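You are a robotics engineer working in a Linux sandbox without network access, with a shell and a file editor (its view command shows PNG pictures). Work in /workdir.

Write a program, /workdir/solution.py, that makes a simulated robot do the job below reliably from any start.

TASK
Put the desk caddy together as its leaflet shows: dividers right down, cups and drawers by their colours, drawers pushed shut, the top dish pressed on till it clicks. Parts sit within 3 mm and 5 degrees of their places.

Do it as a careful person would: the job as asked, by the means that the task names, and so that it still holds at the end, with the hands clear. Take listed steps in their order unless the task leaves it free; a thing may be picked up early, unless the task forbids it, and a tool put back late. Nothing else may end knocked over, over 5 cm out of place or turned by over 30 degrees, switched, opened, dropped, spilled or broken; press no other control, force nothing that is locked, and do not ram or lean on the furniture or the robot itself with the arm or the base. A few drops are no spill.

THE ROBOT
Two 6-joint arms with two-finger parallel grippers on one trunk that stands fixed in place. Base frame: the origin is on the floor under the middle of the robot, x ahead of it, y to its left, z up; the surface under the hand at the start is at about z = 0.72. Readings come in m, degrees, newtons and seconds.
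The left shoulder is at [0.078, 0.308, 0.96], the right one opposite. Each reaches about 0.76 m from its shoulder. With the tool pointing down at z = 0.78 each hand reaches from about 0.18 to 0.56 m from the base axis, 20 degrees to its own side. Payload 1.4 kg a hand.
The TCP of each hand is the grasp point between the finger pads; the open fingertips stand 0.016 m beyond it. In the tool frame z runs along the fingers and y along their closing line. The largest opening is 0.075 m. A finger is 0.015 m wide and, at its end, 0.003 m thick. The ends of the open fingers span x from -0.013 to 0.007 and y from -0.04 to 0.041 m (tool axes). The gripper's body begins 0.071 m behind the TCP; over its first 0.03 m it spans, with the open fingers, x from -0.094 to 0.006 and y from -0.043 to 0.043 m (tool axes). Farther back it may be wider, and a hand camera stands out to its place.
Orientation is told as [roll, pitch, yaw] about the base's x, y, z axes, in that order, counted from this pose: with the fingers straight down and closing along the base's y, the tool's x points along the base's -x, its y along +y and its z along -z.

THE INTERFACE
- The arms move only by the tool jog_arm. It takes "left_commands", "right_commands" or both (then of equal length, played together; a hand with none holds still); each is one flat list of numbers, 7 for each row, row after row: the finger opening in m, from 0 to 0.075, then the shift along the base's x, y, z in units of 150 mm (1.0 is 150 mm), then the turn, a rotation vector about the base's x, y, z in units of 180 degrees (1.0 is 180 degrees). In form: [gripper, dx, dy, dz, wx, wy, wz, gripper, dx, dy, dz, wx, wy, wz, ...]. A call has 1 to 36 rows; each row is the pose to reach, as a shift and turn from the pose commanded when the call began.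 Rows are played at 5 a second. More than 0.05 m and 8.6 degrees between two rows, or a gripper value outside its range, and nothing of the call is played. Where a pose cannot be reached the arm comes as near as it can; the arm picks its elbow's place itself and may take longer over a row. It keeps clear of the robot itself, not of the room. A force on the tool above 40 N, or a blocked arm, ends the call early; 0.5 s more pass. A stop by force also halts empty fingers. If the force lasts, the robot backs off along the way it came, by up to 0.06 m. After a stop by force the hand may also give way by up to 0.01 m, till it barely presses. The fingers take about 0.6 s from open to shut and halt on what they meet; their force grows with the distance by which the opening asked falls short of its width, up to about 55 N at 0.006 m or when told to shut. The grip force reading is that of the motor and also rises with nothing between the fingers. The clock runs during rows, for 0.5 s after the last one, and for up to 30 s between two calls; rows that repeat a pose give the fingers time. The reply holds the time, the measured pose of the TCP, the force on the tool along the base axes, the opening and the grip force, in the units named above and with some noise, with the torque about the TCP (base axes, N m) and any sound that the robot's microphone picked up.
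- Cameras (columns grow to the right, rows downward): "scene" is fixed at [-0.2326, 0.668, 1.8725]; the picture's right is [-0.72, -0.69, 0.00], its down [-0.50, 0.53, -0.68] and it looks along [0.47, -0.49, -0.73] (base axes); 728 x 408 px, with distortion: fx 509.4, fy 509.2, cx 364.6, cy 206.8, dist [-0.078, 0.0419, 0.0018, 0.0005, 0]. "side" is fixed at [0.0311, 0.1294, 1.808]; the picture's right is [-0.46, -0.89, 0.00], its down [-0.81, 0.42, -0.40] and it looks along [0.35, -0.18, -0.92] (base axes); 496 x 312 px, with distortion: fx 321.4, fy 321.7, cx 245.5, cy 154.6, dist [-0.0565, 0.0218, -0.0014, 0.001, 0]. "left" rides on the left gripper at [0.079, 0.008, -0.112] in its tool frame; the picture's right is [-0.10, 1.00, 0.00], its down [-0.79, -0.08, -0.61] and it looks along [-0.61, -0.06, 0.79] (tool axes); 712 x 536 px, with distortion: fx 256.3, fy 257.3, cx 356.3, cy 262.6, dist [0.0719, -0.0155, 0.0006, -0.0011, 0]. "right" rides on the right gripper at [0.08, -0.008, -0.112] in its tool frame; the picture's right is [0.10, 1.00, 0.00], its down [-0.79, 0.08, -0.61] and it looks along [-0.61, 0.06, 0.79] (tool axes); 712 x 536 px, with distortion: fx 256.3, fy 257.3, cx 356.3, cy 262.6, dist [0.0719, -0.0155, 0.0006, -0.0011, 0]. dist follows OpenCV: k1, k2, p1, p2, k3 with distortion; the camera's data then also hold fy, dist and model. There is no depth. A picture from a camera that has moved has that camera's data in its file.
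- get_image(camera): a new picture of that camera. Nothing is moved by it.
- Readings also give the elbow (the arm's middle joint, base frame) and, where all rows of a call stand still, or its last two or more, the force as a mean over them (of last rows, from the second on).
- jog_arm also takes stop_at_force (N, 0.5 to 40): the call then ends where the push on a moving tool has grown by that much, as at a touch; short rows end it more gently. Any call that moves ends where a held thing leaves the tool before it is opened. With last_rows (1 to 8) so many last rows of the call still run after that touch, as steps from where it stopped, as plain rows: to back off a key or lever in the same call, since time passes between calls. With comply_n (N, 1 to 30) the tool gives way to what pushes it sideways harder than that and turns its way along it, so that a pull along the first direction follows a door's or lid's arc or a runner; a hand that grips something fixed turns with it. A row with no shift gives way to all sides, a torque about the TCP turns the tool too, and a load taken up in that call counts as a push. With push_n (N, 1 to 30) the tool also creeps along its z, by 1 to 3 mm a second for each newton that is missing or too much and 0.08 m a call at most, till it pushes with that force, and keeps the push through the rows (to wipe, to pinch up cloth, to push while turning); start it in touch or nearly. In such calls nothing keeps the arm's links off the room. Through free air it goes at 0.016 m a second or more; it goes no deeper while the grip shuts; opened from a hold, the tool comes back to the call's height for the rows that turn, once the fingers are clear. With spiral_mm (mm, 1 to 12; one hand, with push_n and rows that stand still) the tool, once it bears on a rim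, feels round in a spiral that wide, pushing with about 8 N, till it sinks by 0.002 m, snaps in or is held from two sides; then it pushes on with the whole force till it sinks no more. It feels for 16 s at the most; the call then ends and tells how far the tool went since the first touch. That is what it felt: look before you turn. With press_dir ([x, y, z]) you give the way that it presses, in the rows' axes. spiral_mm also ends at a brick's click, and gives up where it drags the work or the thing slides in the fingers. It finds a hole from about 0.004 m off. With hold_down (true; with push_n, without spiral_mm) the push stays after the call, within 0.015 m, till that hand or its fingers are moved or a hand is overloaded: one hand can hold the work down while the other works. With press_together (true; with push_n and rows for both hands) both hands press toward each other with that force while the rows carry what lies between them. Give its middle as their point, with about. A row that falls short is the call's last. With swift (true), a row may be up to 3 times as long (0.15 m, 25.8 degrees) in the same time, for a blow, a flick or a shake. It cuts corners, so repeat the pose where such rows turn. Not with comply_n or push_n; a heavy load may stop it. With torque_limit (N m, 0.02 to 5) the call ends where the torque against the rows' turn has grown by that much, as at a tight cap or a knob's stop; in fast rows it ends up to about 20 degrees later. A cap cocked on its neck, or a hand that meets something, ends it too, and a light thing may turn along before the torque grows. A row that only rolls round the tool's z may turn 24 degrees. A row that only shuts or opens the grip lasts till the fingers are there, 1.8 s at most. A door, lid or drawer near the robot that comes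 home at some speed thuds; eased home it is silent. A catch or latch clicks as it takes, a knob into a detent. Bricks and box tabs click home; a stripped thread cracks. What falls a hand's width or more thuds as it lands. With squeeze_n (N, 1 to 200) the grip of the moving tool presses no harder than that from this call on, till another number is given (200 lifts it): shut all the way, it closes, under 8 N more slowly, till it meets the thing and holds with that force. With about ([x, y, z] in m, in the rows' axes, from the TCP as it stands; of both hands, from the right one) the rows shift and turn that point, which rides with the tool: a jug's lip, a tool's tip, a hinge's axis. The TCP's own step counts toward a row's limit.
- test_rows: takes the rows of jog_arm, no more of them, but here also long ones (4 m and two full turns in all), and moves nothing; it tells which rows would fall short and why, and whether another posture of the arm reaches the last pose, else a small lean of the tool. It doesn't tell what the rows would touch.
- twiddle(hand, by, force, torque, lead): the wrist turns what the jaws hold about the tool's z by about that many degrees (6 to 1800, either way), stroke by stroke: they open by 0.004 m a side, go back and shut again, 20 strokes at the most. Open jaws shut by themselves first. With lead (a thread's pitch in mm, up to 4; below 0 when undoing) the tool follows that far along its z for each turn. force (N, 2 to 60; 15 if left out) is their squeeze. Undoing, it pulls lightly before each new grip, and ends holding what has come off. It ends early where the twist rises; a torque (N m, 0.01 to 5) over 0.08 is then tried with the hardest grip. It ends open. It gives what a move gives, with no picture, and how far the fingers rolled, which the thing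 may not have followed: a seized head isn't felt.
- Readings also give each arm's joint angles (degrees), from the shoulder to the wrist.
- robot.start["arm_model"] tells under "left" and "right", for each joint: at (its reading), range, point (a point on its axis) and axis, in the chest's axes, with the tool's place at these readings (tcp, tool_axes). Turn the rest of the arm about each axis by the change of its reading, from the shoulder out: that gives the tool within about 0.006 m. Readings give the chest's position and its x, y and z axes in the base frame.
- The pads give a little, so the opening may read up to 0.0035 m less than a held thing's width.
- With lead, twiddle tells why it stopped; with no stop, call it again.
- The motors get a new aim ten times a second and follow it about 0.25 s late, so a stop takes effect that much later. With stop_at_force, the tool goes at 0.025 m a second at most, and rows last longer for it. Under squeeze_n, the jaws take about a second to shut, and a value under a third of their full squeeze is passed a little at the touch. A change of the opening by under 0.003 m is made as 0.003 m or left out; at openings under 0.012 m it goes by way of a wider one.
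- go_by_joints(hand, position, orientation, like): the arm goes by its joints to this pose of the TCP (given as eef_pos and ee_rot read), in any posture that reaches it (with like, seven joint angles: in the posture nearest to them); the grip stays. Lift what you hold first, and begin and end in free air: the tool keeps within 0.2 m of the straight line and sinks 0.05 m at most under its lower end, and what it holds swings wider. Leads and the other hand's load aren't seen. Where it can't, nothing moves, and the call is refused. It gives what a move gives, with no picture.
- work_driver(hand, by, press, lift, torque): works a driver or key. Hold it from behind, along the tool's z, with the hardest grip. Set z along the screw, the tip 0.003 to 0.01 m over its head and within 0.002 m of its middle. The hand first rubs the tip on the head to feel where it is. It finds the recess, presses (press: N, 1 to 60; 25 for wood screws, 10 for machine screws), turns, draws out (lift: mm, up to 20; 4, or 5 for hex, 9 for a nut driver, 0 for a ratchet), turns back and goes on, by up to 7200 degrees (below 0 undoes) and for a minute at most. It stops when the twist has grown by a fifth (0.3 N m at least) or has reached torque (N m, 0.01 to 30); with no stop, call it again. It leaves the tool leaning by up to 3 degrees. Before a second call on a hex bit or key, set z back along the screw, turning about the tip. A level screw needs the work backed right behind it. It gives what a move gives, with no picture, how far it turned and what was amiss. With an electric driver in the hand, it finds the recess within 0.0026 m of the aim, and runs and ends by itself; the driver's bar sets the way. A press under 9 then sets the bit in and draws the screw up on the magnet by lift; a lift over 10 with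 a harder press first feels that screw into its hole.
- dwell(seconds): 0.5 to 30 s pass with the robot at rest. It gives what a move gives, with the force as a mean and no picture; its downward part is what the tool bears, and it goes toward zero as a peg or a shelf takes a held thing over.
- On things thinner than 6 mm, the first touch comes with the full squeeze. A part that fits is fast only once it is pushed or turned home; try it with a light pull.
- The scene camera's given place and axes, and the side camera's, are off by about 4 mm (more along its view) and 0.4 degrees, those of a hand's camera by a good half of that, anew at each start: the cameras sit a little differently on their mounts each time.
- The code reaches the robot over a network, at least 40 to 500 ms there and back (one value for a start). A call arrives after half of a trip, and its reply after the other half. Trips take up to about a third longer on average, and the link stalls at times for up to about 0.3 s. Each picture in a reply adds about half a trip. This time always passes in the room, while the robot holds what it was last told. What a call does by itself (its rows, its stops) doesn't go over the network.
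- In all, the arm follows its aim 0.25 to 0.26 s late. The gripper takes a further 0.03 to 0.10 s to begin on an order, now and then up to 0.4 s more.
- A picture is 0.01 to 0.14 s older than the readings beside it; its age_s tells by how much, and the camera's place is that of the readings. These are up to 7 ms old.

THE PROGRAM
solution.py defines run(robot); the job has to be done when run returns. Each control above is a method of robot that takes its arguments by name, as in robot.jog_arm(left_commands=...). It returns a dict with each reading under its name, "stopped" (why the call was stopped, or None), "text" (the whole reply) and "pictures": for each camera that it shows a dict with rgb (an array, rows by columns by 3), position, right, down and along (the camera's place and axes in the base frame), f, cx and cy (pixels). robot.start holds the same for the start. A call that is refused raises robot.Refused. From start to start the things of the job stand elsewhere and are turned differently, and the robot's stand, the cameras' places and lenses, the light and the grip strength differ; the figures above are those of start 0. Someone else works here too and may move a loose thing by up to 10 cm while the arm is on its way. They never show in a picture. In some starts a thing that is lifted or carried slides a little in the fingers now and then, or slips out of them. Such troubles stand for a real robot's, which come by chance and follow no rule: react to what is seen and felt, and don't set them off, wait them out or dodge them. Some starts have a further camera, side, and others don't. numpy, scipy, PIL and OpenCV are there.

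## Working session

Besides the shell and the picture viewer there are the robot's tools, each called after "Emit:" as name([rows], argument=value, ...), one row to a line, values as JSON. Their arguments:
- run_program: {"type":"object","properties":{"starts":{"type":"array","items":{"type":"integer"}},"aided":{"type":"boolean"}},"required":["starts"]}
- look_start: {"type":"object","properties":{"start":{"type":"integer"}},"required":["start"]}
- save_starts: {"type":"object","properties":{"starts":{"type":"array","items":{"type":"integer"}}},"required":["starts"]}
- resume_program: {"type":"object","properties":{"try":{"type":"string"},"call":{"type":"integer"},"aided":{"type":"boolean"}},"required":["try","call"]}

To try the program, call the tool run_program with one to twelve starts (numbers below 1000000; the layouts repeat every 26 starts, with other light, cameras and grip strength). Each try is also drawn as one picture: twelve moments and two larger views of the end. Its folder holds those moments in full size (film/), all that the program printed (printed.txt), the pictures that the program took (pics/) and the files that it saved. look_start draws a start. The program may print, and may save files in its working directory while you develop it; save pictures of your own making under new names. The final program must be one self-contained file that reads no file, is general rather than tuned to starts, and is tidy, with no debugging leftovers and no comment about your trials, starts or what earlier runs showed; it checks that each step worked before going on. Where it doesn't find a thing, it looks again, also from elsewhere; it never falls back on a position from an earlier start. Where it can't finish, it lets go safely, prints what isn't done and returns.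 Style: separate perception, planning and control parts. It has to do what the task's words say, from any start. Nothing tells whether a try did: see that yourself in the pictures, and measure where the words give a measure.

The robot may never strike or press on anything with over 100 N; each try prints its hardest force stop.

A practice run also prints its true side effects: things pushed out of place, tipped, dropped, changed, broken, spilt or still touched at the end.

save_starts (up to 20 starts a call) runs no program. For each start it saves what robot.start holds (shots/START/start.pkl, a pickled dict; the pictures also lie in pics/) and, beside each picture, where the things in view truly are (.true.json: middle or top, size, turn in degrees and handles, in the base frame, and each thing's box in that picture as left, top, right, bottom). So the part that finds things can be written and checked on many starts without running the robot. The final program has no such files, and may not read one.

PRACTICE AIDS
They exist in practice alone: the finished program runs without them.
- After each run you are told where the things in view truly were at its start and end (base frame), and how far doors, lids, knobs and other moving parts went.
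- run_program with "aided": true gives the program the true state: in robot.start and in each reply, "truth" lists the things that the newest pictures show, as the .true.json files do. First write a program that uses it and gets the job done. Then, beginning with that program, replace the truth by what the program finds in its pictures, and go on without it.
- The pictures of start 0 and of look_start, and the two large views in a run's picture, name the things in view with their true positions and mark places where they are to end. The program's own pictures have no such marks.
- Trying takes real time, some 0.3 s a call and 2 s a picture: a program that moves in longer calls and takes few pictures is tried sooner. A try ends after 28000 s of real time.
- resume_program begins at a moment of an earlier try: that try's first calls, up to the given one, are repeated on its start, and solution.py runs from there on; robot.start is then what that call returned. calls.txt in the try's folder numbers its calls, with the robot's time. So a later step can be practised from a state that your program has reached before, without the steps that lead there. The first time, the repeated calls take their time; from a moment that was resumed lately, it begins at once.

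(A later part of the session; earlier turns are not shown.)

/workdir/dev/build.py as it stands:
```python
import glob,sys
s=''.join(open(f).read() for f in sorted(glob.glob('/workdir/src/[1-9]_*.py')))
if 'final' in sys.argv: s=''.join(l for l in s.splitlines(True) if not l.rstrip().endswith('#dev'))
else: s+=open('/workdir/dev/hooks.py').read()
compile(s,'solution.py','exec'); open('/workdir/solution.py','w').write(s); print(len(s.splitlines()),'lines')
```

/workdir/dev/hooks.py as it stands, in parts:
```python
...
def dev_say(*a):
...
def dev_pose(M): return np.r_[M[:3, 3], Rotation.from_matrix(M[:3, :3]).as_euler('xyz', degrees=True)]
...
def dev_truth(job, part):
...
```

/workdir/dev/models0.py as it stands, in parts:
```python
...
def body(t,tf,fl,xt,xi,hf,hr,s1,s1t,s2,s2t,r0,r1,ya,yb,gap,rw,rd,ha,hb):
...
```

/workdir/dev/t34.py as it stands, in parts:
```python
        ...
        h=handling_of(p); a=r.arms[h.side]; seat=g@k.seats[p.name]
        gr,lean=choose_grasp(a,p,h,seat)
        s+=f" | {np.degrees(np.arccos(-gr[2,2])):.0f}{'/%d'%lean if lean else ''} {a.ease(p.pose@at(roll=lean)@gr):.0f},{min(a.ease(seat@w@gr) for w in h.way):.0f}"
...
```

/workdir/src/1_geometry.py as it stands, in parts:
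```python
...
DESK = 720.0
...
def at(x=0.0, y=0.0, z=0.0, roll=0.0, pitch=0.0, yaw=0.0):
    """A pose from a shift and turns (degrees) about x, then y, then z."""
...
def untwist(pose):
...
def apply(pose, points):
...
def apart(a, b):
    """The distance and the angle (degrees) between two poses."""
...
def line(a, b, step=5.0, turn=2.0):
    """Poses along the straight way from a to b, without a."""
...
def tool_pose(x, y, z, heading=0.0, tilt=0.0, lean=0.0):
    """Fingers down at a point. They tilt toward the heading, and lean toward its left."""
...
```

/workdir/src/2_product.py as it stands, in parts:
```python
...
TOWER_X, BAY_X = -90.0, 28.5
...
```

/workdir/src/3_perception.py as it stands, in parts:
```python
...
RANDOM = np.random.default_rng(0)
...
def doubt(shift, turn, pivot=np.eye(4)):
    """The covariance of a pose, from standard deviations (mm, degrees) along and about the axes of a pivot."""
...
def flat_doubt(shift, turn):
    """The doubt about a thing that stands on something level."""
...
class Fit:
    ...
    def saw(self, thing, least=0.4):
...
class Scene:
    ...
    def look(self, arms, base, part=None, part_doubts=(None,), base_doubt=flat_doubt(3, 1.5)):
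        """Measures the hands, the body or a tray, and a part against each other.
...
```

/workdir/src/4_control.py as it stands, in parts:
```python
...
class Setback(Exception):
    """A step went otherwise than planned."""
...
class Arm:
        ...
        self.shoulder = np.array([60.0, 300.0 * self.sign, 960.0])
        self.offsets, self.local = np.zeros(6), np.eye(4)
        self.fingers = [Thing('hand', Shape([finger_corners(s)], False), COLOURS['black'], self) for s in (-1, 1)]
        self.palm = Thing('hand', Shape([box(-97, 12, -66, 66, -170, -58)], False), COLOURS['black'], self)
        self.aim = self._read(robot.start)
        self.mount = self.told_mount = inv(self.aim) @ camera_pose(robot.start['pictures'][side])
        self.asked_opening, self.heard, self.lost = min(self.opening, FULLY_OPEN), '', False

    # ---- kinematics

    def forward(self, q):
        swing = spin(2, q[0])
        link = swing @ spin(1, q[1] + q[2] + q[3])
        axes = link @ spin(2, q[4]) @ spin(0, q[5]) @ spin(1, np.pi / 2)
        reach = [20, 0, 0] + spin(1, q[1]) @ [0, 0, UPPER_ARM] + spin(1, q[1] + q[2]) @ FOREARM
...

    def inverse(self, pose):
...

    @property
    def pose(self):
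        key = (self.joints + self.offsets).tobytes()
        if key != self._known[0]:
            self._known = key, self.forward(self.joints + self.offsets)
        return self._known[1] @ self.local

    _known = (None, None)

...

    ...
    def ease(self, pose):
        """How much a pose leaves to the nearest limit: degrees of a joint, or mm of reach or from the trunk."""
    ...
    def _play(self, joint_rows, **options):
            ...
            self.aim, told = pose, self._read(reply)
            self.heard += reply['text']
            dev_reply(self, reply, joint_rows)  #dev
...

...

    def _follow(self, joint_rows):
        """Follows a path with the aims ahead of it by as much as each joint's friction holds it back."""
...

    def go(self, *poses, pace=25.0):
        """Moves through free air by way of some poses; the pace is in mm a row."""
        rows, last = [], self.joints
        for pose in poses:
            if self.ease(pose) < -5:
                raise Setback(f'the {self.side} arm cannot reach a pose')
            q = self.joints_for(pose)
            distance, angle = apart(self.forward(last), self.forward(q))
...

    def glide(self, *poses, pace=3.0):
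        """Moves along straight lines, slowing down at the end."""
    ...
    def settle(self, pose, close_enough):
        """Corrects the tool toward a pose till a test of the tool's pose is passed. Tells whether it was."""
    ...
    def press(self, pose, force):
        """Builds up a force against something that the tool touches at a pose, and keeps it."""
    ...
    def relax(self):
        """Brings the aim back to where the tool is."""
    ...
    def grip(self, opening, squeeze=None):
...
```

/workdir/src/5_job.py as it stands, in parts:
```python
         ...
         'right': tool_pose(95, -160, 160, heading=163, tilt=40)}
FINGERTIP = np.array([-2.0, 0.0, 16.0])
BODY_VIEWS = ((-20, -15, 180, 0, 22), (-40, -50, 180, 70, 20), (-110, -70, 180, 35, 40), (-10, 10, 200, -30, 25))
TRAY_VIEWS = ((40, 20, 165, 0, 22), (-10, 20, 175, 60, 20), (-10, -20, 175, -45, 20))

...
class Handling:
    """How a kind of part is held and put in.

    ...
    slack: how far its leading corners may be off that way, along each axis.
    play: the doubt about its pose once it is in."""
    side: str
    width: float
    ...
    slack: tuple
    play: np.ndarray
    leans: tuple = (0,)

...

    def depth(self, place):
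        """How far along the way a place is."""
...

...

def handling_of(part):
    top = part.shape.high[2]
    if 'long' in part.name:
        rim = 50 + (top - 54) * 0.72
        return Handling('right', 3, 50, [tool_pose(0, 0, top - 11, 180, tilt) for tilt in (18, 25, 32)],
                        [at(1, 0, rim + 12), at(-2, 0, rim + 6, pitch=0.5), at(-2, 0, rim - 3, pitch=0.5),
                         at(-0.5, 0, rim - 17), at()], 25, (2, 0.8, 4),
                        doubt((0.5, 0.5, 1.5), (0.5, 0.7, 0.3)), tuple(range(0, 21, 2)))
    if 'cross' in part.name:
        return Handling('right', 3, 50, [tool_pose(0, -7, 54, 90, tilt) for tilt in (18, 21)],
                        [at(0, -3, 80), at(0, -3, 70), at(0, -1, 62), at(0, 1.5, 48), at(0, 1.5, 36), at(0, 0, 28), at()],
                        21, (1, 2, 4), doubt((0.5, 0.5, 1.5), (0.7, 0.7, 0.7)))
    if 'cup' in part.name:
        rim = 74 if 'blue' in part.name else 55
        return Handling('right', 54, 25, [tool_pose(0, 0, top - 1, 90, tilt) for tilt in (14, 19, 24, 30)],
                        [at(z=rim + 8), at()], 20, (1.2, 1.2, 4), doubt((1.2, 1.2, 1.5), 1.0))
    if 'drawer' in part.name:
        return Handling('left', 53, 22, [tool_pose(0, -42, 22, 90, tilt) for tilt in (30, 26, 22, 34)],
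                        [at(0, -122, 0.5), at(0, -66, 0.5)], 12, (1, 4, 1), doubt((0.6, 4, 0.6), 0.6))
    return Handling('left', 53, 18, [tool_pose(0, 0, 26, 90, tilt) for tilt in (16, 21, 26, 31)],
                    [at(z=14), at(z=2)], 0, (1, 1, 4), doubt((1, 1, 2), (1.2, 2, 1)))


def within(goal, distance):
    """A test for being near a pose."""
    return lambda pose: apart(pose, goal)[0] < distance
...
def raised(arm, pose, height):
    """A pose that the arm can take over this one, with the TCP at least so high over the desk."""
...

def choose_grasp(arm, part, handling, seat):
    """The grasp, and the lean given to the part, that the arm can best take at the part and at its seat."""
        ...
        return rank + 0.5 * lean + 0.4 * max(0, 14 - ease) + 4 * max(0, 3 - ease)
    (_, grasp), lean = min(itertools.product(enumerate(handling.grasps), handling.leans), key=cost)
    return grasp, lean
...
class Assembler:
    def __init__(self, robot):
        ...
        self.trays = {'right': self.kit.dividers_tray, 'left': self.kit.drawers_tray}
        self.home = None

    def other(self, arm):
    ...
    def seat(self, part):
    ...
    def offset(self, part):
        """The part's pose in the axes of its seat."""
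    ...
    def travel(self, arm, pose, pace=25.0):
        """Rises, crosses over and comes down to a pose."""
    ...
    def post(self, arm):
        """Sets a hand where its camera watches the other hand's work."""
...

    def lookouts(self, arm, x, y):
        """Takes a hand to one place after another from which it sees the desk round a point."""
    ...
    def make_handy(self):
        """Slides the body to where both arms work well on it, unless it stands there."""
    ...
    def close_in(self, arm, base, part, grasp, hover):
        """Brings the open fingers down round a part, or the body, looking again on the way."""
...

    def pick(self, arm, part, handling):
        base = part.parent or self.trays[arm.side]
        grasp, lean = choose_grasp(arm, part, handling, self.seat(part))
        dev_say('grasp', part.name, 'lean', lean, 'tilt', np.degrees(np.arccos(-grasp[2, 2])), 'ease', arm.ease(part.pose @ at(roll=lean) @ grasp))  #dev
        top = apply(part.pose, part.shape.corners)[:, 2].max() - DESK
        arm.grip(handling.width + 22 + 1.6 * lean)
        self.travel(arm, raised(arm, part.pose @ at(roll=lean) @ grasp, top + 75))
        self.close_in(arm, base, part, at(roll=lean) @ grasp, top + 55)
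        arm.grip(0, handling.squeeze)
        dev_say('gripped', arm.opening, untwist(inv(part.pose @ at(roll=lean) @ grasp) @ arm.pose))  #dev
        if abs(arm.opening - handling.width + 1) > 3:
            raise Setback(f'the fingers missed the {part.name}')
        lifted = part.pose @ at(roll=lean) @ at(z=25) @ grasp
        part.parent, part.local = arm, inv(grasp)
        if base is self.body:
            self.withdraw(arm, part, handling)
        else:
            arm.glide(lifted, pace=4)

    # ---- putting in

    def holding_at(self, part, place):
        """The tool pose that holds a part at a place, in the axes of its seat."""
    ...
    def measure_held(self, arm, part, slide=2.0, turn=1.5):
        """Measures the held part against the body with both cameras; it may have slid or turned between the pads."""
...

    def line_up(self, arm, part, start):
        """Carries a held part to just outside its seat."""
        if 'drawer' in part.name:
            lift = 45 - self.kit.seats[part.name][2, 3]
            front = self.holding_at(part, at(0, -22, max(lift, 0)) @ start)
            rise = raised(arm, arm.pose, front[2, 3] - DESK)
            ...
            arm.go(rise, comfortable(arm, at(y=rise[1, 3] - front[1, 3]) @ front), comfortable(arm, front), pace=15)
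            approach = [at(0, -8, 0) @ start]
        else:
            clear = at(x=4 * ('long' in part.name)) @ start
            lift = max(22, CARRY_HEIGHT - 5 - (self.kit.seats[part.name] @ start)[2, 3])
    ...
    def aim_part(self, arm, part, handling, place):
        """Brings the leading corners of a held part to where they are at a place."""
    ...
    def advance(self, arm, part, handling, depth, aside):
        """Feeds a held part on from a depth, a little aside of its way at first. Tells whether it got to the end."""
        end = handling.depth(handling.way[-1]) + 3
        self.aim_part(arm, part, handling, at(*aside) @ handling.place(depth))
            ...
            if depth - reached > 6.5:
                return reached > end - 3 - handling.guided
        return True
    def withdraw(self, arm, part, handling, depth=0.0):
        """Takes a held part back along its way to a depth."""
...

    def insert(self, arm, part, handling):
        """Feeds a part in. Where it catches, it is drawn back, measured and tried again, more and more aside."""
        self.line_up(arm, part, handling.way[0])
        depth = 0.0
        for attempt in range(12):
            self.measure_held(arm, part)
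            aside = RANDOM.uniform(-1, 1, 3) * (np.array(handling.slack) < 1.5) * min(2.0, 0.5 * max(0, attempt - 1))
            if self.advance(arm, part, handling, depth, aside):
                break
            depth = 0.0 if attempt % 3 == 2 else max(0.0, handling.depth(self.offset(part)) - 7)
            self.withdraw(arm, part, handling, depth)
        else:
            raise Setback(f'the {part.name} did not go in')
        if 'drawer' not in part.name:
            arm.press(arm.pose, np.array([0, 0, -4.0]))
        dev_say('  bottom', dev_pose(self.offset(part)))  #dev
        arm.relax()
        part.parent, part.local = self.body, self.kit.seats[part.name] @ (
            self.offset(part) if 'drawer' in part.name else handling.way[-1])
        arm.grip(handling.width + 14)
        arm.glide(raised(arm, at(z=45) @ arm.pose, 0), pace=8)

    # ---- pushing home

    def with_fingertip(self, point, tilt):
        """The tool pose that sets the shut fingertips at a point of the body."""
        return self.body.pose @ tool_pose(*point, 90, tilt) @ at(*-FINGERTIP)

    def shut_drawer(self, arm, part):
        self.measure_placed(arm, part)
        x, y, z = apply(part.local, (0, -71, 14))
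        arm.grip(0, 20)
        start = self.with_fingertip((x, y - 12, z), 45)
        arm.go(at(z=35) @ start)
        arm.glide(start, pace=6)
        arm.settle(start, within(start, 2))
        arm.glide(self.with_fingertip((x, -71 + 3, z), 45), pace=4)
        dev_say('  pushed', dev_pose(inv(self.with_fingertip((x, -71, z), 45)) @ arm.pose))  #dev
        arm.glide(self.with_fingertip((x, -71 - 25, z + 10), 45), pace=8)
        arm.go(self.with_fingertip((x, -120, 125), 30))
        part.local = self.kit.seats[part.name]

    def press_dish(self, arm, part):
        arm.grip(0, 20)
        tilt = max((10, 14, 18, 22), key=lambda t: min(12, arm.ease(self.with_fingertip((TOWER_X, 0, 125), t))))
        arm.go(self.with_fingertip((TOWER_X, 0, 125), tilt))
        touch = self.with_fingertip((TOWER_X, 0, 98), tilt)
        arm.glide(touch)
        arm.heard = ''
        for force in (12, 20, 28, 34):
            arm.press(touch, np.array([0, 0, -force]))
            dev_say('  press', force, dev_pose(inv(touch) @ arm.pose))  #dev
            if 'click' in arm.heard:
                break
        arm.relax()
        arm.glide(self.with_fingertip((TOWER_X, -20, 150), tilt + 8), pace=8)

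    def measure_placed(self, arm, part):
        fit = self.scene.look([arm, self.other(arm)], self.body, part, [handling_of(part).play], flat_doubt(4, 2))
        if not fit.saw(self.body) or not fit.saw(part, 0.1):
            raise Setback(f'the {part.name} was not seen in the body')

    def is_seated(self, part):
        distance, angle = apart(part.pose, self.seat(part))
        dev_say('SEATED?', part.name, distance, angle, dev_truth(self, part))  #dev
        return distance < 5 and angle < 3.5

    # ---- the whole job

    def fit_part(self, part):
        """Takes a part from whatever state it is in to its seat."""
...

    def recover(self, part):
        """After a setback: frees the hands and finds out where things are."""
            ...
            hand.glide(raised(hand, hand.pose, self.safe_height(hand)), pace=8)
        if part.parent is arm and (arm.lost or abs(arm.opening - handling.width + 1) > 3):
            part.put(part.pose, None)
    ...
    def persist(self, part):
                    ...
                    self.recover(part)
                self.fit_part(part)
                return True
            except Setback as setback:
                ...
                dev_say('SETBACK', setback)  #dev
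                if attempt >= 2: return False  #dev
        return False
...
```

```bash
cd /workdir; python3 - <<'E'
p='src/5_job.py'; s=open(p).read()
def rep(a,b,n=1):
    global s
    assert s.count(a)>=1,a
    s=s.replace(a,b) if n==0 else s.replace(a,b,n)
def between(a,b,new):
    global s
    i=s.index(a); j=s.index(b,i); s=s[:i]+new+s[j:]

rep("FINGERTIP = np.array([-2.0, 0.0, 16.0])\n","FINGERTIP = np.array([-2.0, 0.0, 16.0])\nHANDLE = np.array([0.0, -71.0, 13.0])\n")
rep('''    play: the doubt about its pose once it is in."""
    side: str''','''    play: how far (mm along each axis, degrees about each) it can be from its seat once it is in."""
    kind: str
    side: str''')
rep("    play: np.ndarray\n","    play: tuple\n")
rep('''    def depth(self, place):''','''    @property
    def length(self):
        return self.depth(self.way[-1])

    def depth(self, place):''')
between("def handling_of(part):","def within(",'''def handling_of(part):
    top = part.shape.high[2]
    if 'long' in part.name:
        rim = 50 + (top - 54) * 0.72
        return Handling('long divider', 'right', 3, 50, [tool_pose(0, 0, top - 11, 180, tilt) for tilt in (18, 25, 32)],
                        [at(1, 0, rim + 12), at(-2, 0, rim + 6, pitch=0.5), at(-2, 0, rim - 3, pitch=0.5),
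                         at(-0.5, 0, rim - 17), at()], 25, (2, 0.8, 4),
                        ((0.5, 0.5, 1.5), (0.5, 0.7, 0.3)), tuple(range(0, 21, 2)))
    if 'cross' in part.name:
        return Handling('cross divider', 'right', 3, 50, [tool_pose(0, -7, 54, 90, tilt) for tilt in (18, 21)],
                        [at(0, -3, 80), at(0, -3, 70), at(0, -1, 62), at(0, 1.5, 48), at(0, 1.5, 36), at(z=28), at()],
                        21, (1, 2, 4), ((0.5, 0.5, 1.5), 0.7))
    if 'cup' in part.name:
        rim = 74 if 'blue' in part.name else 55
        return Handling('cup', 'right', 54, 25, [tool_pose(0, 0, top - 1, 90, tilt) for tilt in (14, 19, 24, 30)],
                        [at(z=rim + 8), at(z=0.5)], 20, (1, 1, 4), ((2, 2, 1), 0.8))
    if 'drawer' in part.name:
        return Handling('drawer', 'left', 53, 22, [tool_pose(0, -42, 22, 90, tilt) for tilt in (30, 26, 22, 34)],
                        [at(0, -131, 4.5), at(0, -119, 4.5), at(0, -107, 1), at(0, -66, 0.8)], 12, (1, 4, 2),
                        ((0.6, 4, 0.6), 0.6))
    return Handling('dish', 'left', 53, 18, [tool_pose(0, 0, 26, 90, tilt) for tilt in range(16, 42, 5)],
                    [at(z=14), at(z=2)], 0, (1, 1, 4), ((1, 1, 2), (1.2, 2, 1)))


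''')
between("    def pick(self, arm, part, handling):","    # ---- putting in",'''    def pick(self, arm, part, handling):
        base = part.parent or self.trays[arm.side]
        grasp, lean = choose_grasp(arm, part, handling, self.seat(part), base is not self.body)
        dev_say('grasp', part.name, 'lean', lean, 'tilt', np.degrees(np.arccos(-grasp[2, 2])), 'ease', arm.ease(part.pose @ at(roll=lean) @ grasp))  #dev
        top = apply(part.pose, part.shape.corners)[:, 2].max() - DESK
        arm.grip(handling.width + (14 if base is self.body else 22 + 1.6 * lean))
        self.travel(arm, raised(arm, part.pose @ at(roll=lean) @ grasp, top + 75))
        self.close_in(arm, base, part, at(roll=lean) @ grasp, top + 55)
        arm.grip(0, handling.squeeze)
        dev_say('gripped', arm.opening, untwist(inv(part.pose @ at(roll=lean) @ grasp) @ arm.pose))  #dev
        if not holds(arm, handling):
            raise Setback(f'the fingers missed the {part.name}')
        self.origin = part.pose
        part.parent, part.local = arm, inv(grasp)
        if base is self.body:
            self.withdraw(arm, part, handling, handling.depth(self.offset(part)) - 10)
        else:
            arm.glide(self.origin @ at(roll=lean) @ at(z=25) @ grasp, pace=4)

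''')
rep("def choose_grasp(arm, part, handling, seat):","def holds(arm, handling):\n    return not arm.lost and abs(arm.opening - handling.width + 1) < 3\n\n\ndef choose_grasp(arm, part, handling, seat, may_lean):")
rep("enumerate(handling.grasps), handling.leans)","enumerate(handling.grasps), handling.leans if may_lean else [0])")
rep("        self.home = None\n","        self.home = self.origin = None\n")
rep('''    def line_up(self, arm, part, start):
        """Carries a held part to just outside its seat."""
        if 'drawer' in part.name:''','''    def line_up(self, arm, part, handling):
        """Carries a held part to just outside its seat."""
        start = handling.way[0]
        if handling.kind == 'drawer':''')
rep("front = self.holding_at(part, at(0, -22, max(lift, 0)) @ start)","front = self.holding_at(part, at(0, -15, max(lift, 0)) @ start)")
rep("approach = [at(0, -8, 0) @ start]","approach = [at(y=-6) @ start]")
rep("clear = at(x=4 * ('long' in part.name)) @ start","clear = at(x=4 * (handling.kind == 'long divider')) @ start")
rep("end = handling.depth(handling.way[-1]) + 3","end = handling.length + 3")
rep("""            if 'drawer' in part.name:
                self.measure_held(arm, part)""","""            if handling.kind == 'drawer':
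                self.measure_held(arm, part)""")
rep("return reached > end - 3 - handling.guided","return reached > handling.length - handling.guided")
between("    def insert(self, arm, part, handling):","    # ---- pushing home",'''    def insert(self, arm, part, handling):
        """Feeds a part in. Where it catches, it is drawn back, measured and tried again, more and more aside."""
        depth = handling.depth(self.offset(part))
        if depth < 0 or apart(self.offset(part), handling.place(depth))[0] > 12:
            self.line_up(arm, part, handling)
            depth = 0.0
        for attempt in range(12):
            self.measure_held(arm, part)
            aside = RANDOM.uniform(-1, 1, 3) * (np.array(handling.slack) < 1.5) * min(2.0, 0.5 * max(0, attempt - 1))
            if self.advance(arm, part, handling, depth, aside):
                return
            back = 16 if handling.kind == 'drawer' else 7
            depth = 0.0 if attempt % 3 == 2 else max(0.0, handling.depth(self.offset(part)) - back)
            self.withdraw(arm, part, handling, depth)
        raise Setback(f'the {part.name} did not go in')

    def release(self, arm, part, handling):
        """Lets go of a part that is in: a cup in the middle of its cell, a divider or the dish pressed down."""
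        if handling.kind == 'cup':
            self.measure_held(arm, part)
            self.aim_part(arm, part, handling, handling.way[-1])
        elif handling.kind != 'drawer':
            arm.press(arm.pose, np.array([0, 0, -4.0]))
        dev_say('  bottom', dev_pose(self.offset(part)))  #dev
        if handling.kind != 'cup':
            arm.relax()
        place = self.offset(part) if handling.kind == 'drawer' else handling.way[-1]
        part.parent, part.local = self.body, self.kit.seats[part.name] @ place
        arm.grip(handling.width + 14)
        arm.glide(raised(arm, at(z=45) @ arm.pose, 0), pace=8)

''')
between("    def shut_drawer(self, arm, part):","    # ---- the whole job",'''    def shut_drawer(self, arm, part):
        """Pushes a drawer in by its handle. The strokes are short and rise a little, lest it wedge."""
        arm.grip(0, 20)
        for _ in range(6):
            self.measure_placed(arm, part)
            x, y, z = apply(part.local, HANDLE)
            stroke = min(24, HANDLE[1] + 2 - y)
            start = self.with_fingertip((x, y - 12, z - 2), 45)
            if apart(arm.pose, start)[0] > 25:
                arm.go(at(z=max(35, arm.pose[2, 3] - start[2, 3])) @ start, at(z=35) @ start)
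            arm.glide(start, pace=6)
            arm.settle(start, within(start, 2))
            arm.glide(self.with_fingertip((x, y + stroke, z + 4), 45), pace=4)
            dev_say('  pushed', stroke, dev_pose(inv(self.with_fingertip((x, y + stroke, z + 4), 45)) @ arm.pose))  #dev
            arm.glide(self.with_fingertip((x, y + stroke - 20, z + 4), 45), pace=8)
            part.local = at(y=min(stroke, HANDLE[1] - y)) @ part.local
            if stroke < 24:
                break
        arm.go(at(z=DESK + 125 - arm.pose[2, 3]) @ arm.pose, self.with_fingertip((x, -120, 125), 30))

    def press_dish(self, arm, part):
        """Presses on the dish's floor, harder and harder, till it clicks."""
        arm.grip(0, 20)
        tilt = max(range(10, 35, 4), key=lambda t: min(14, arm.ease(self.with_fingertip((TOWER_X, 0, 125), t))))
        self.travel(arm, self.with_fingertip((TOWER_X, 0, 130), tilt))
        self.measure_placed(arm, part)
        touch = self.with_fingertip((TOWER_X, 0, 98), tilt)
        arm.glide(touch)
        for force in (12, 20, 28, 34):
            if not arm.heard_click:
                arm.press(touch, np.array([0, 0, -force]))
                dev_say('  press', force, dev_pose(inv(touch) @ arm.pose))  #dev
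        arm.relax()
        arm.glide(self.with_fingertip((TOWER_X, -20, 150), tilt + 8), pace=8)
        if not arm.heard_click:
            raise Setback('the dish did not click')

    def measure_placed(self, arm, part):
        """Measures a part in the body; it may have stopped anywhere along its way."""
        handling = handling_of(part)
        shift, turn = handling.play
        doubts = [doubt(shift + extra * np.abs(handling.ahead), turn) for extra in (0, 10)]
        fit = self.scene.look([arm, self.other(arm)], self.body, part, doubts, flat_doubt(4, 2))
        if not fit.saw(self.body) or not fit.saw(part, 0.25):
            raise Setback(f'the {part.name} was not seen in the body')

    def is_seated(self, part, tolerance):
        distance, angle = apart(part.pose, self.seat(part))
        dev_say('SEATED?', part.name, distance, angle, dev_truth(self, part))  #dev
        return distance < tolerance and angle < 4

''')
between("    def fit_part(self, part):","    def recover(",'''    def fit_part(self, part, tolerance):
        """Takes a part from whatever state it is in to its seat."""
        handling = handling_of(part)
        arm = self.arms[handling.side]
        if part.parent is not self.arms['left']:
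            self.make_handy()
        self.post(self.other(arm))
        if part.parent is self.body:
            self.post(arm)
            self.measure_placed(arm, part)
        if not (part.parent is self.body and (handling.kind in ('drawer', 'dish') or self.is_seated(part, tolerance))):
            if part.parent is not arm:
                self.pick(arm, part, handling)
            arm.heard = ''
            self.insert(arm, part, handling)
            self.release(arm, part, handling)
        if handling.kind == 'drawer':
            self.shut_drawer(arm, part)
        if handling.kind == 'dish':
            self.press_dish(arm, part)
        self.measure_placed(arm, part)
        if not self.is_seated(part, tolerance):
            raise Setback(f'the {part.name} is not right home')

''')
rep("""            self.post(arm)
            self.measure_placed(arm, part)
""","""            self.hover(arm, part, handling)
            self.measure_placed(arm, part)
""")
rep('''    def lookouts(self''','''    def hover(self, arm, part, handling):
        """Sets a hand where its own camera sees a part in the body."""
        if handling.kind == 'drawer':
            pose = self.with_fingertip((TOWER_X, -130, 125), 30)
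        else:
            pose = self.seat(part) @ at(z=45) @ handling.grasps[1]
        self.travel(arm, raised(arm, pose, 125))

    def lookouts(self''')
rep("if part.parent is arm and (arm.lost or abs(arm.opening - handling.width + 1) > 3):","if part.parent is arm and not holds(arm, handling):")
rep("self.fit_part(part)\n","self.fit_part(part, 2.2 if attempt < 2 else 3.0)\n")
rep("if attempt >= 2: return False  #dev","if attempt >= 3: return False  #dev")
open(p,'w').write(s)

p='src/4_control.py'; s=open(p).read()
rep('''    # ---- kinematics
''','''    @property
    def heard_click(self):
        return 'snap' in self.heard or 'click' in self.heard

    # ---- kinematics
''')
rep("self.heard += reply['text']","self.heard += ' '.join(row for row in reply['text'].splitlines() if row.startswith('heard'))")
rep('''        for pose in poses:
            path += line(path[-1], pose, pace, pace / 2)
''','''        for pose in poses:
            self._check_reach(pose)
            path += line(path[-1], pose, pace, pace / 2)
''')
rep('''            if self.ease(pose) < -5:
                raise Setback(f'the {self.side} arm cannot reach a pose')
''','''            self._check_reach(pose)
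''')
rep('''    def _follow(self''','''    def _check_reach(self, pose):
        if self.ease(pose) < -5:
            raise Setback(f'the {self.side} arm cannot reach a pose')

    def _follow(self''')
open(p,'w').write(s)
E
sed -i 's/choose_grasp(a,p,h,seat)/choose_grasp(a,p,h,seat,True)/' dev/t34.py; cd dev; python3 build.py; grep -h 'heard' ../runs/022*/dev.txt | cut -c1-120 | head; sed -n 1,12p ../runs/022_start4/calls.txt | cut -c1-200
```

```text
1471 lines
[581 888s]    REPLY None ['heard: snap'] [1.7, -0.3, 21.3] 0.0 [517.6  51.9 829.8]
[613 1162s]    REPLY None ['heard: snap'] [-0.9, -0.7, 19.0] 0.0 [515.2  66.5 830.3]
[505 793s]    REPLY None ['heard: snap'] [-0.1, -1.0, 12.0] 0.0 [505.8  52.8 830.8]
[482 810s]    REPLY None ['heard: snap'] [-1.0, -0.7, 20.2] 0.0 [507.4  57.7 827.7]
1 1.9 s go_by_joints
2 3.2 s go_by_joints
3 7.4 s jog_arm
4 7.9 s get_image
5 10.2 s get_image
6 13.5 s jog_arm
7 13.9 s get_image
8 19.0 s jog_arm
9 19.4 s get_image
10 23.5 s jog_arm
11 23.9 s get_image
12 28.7 s jog_arm
```

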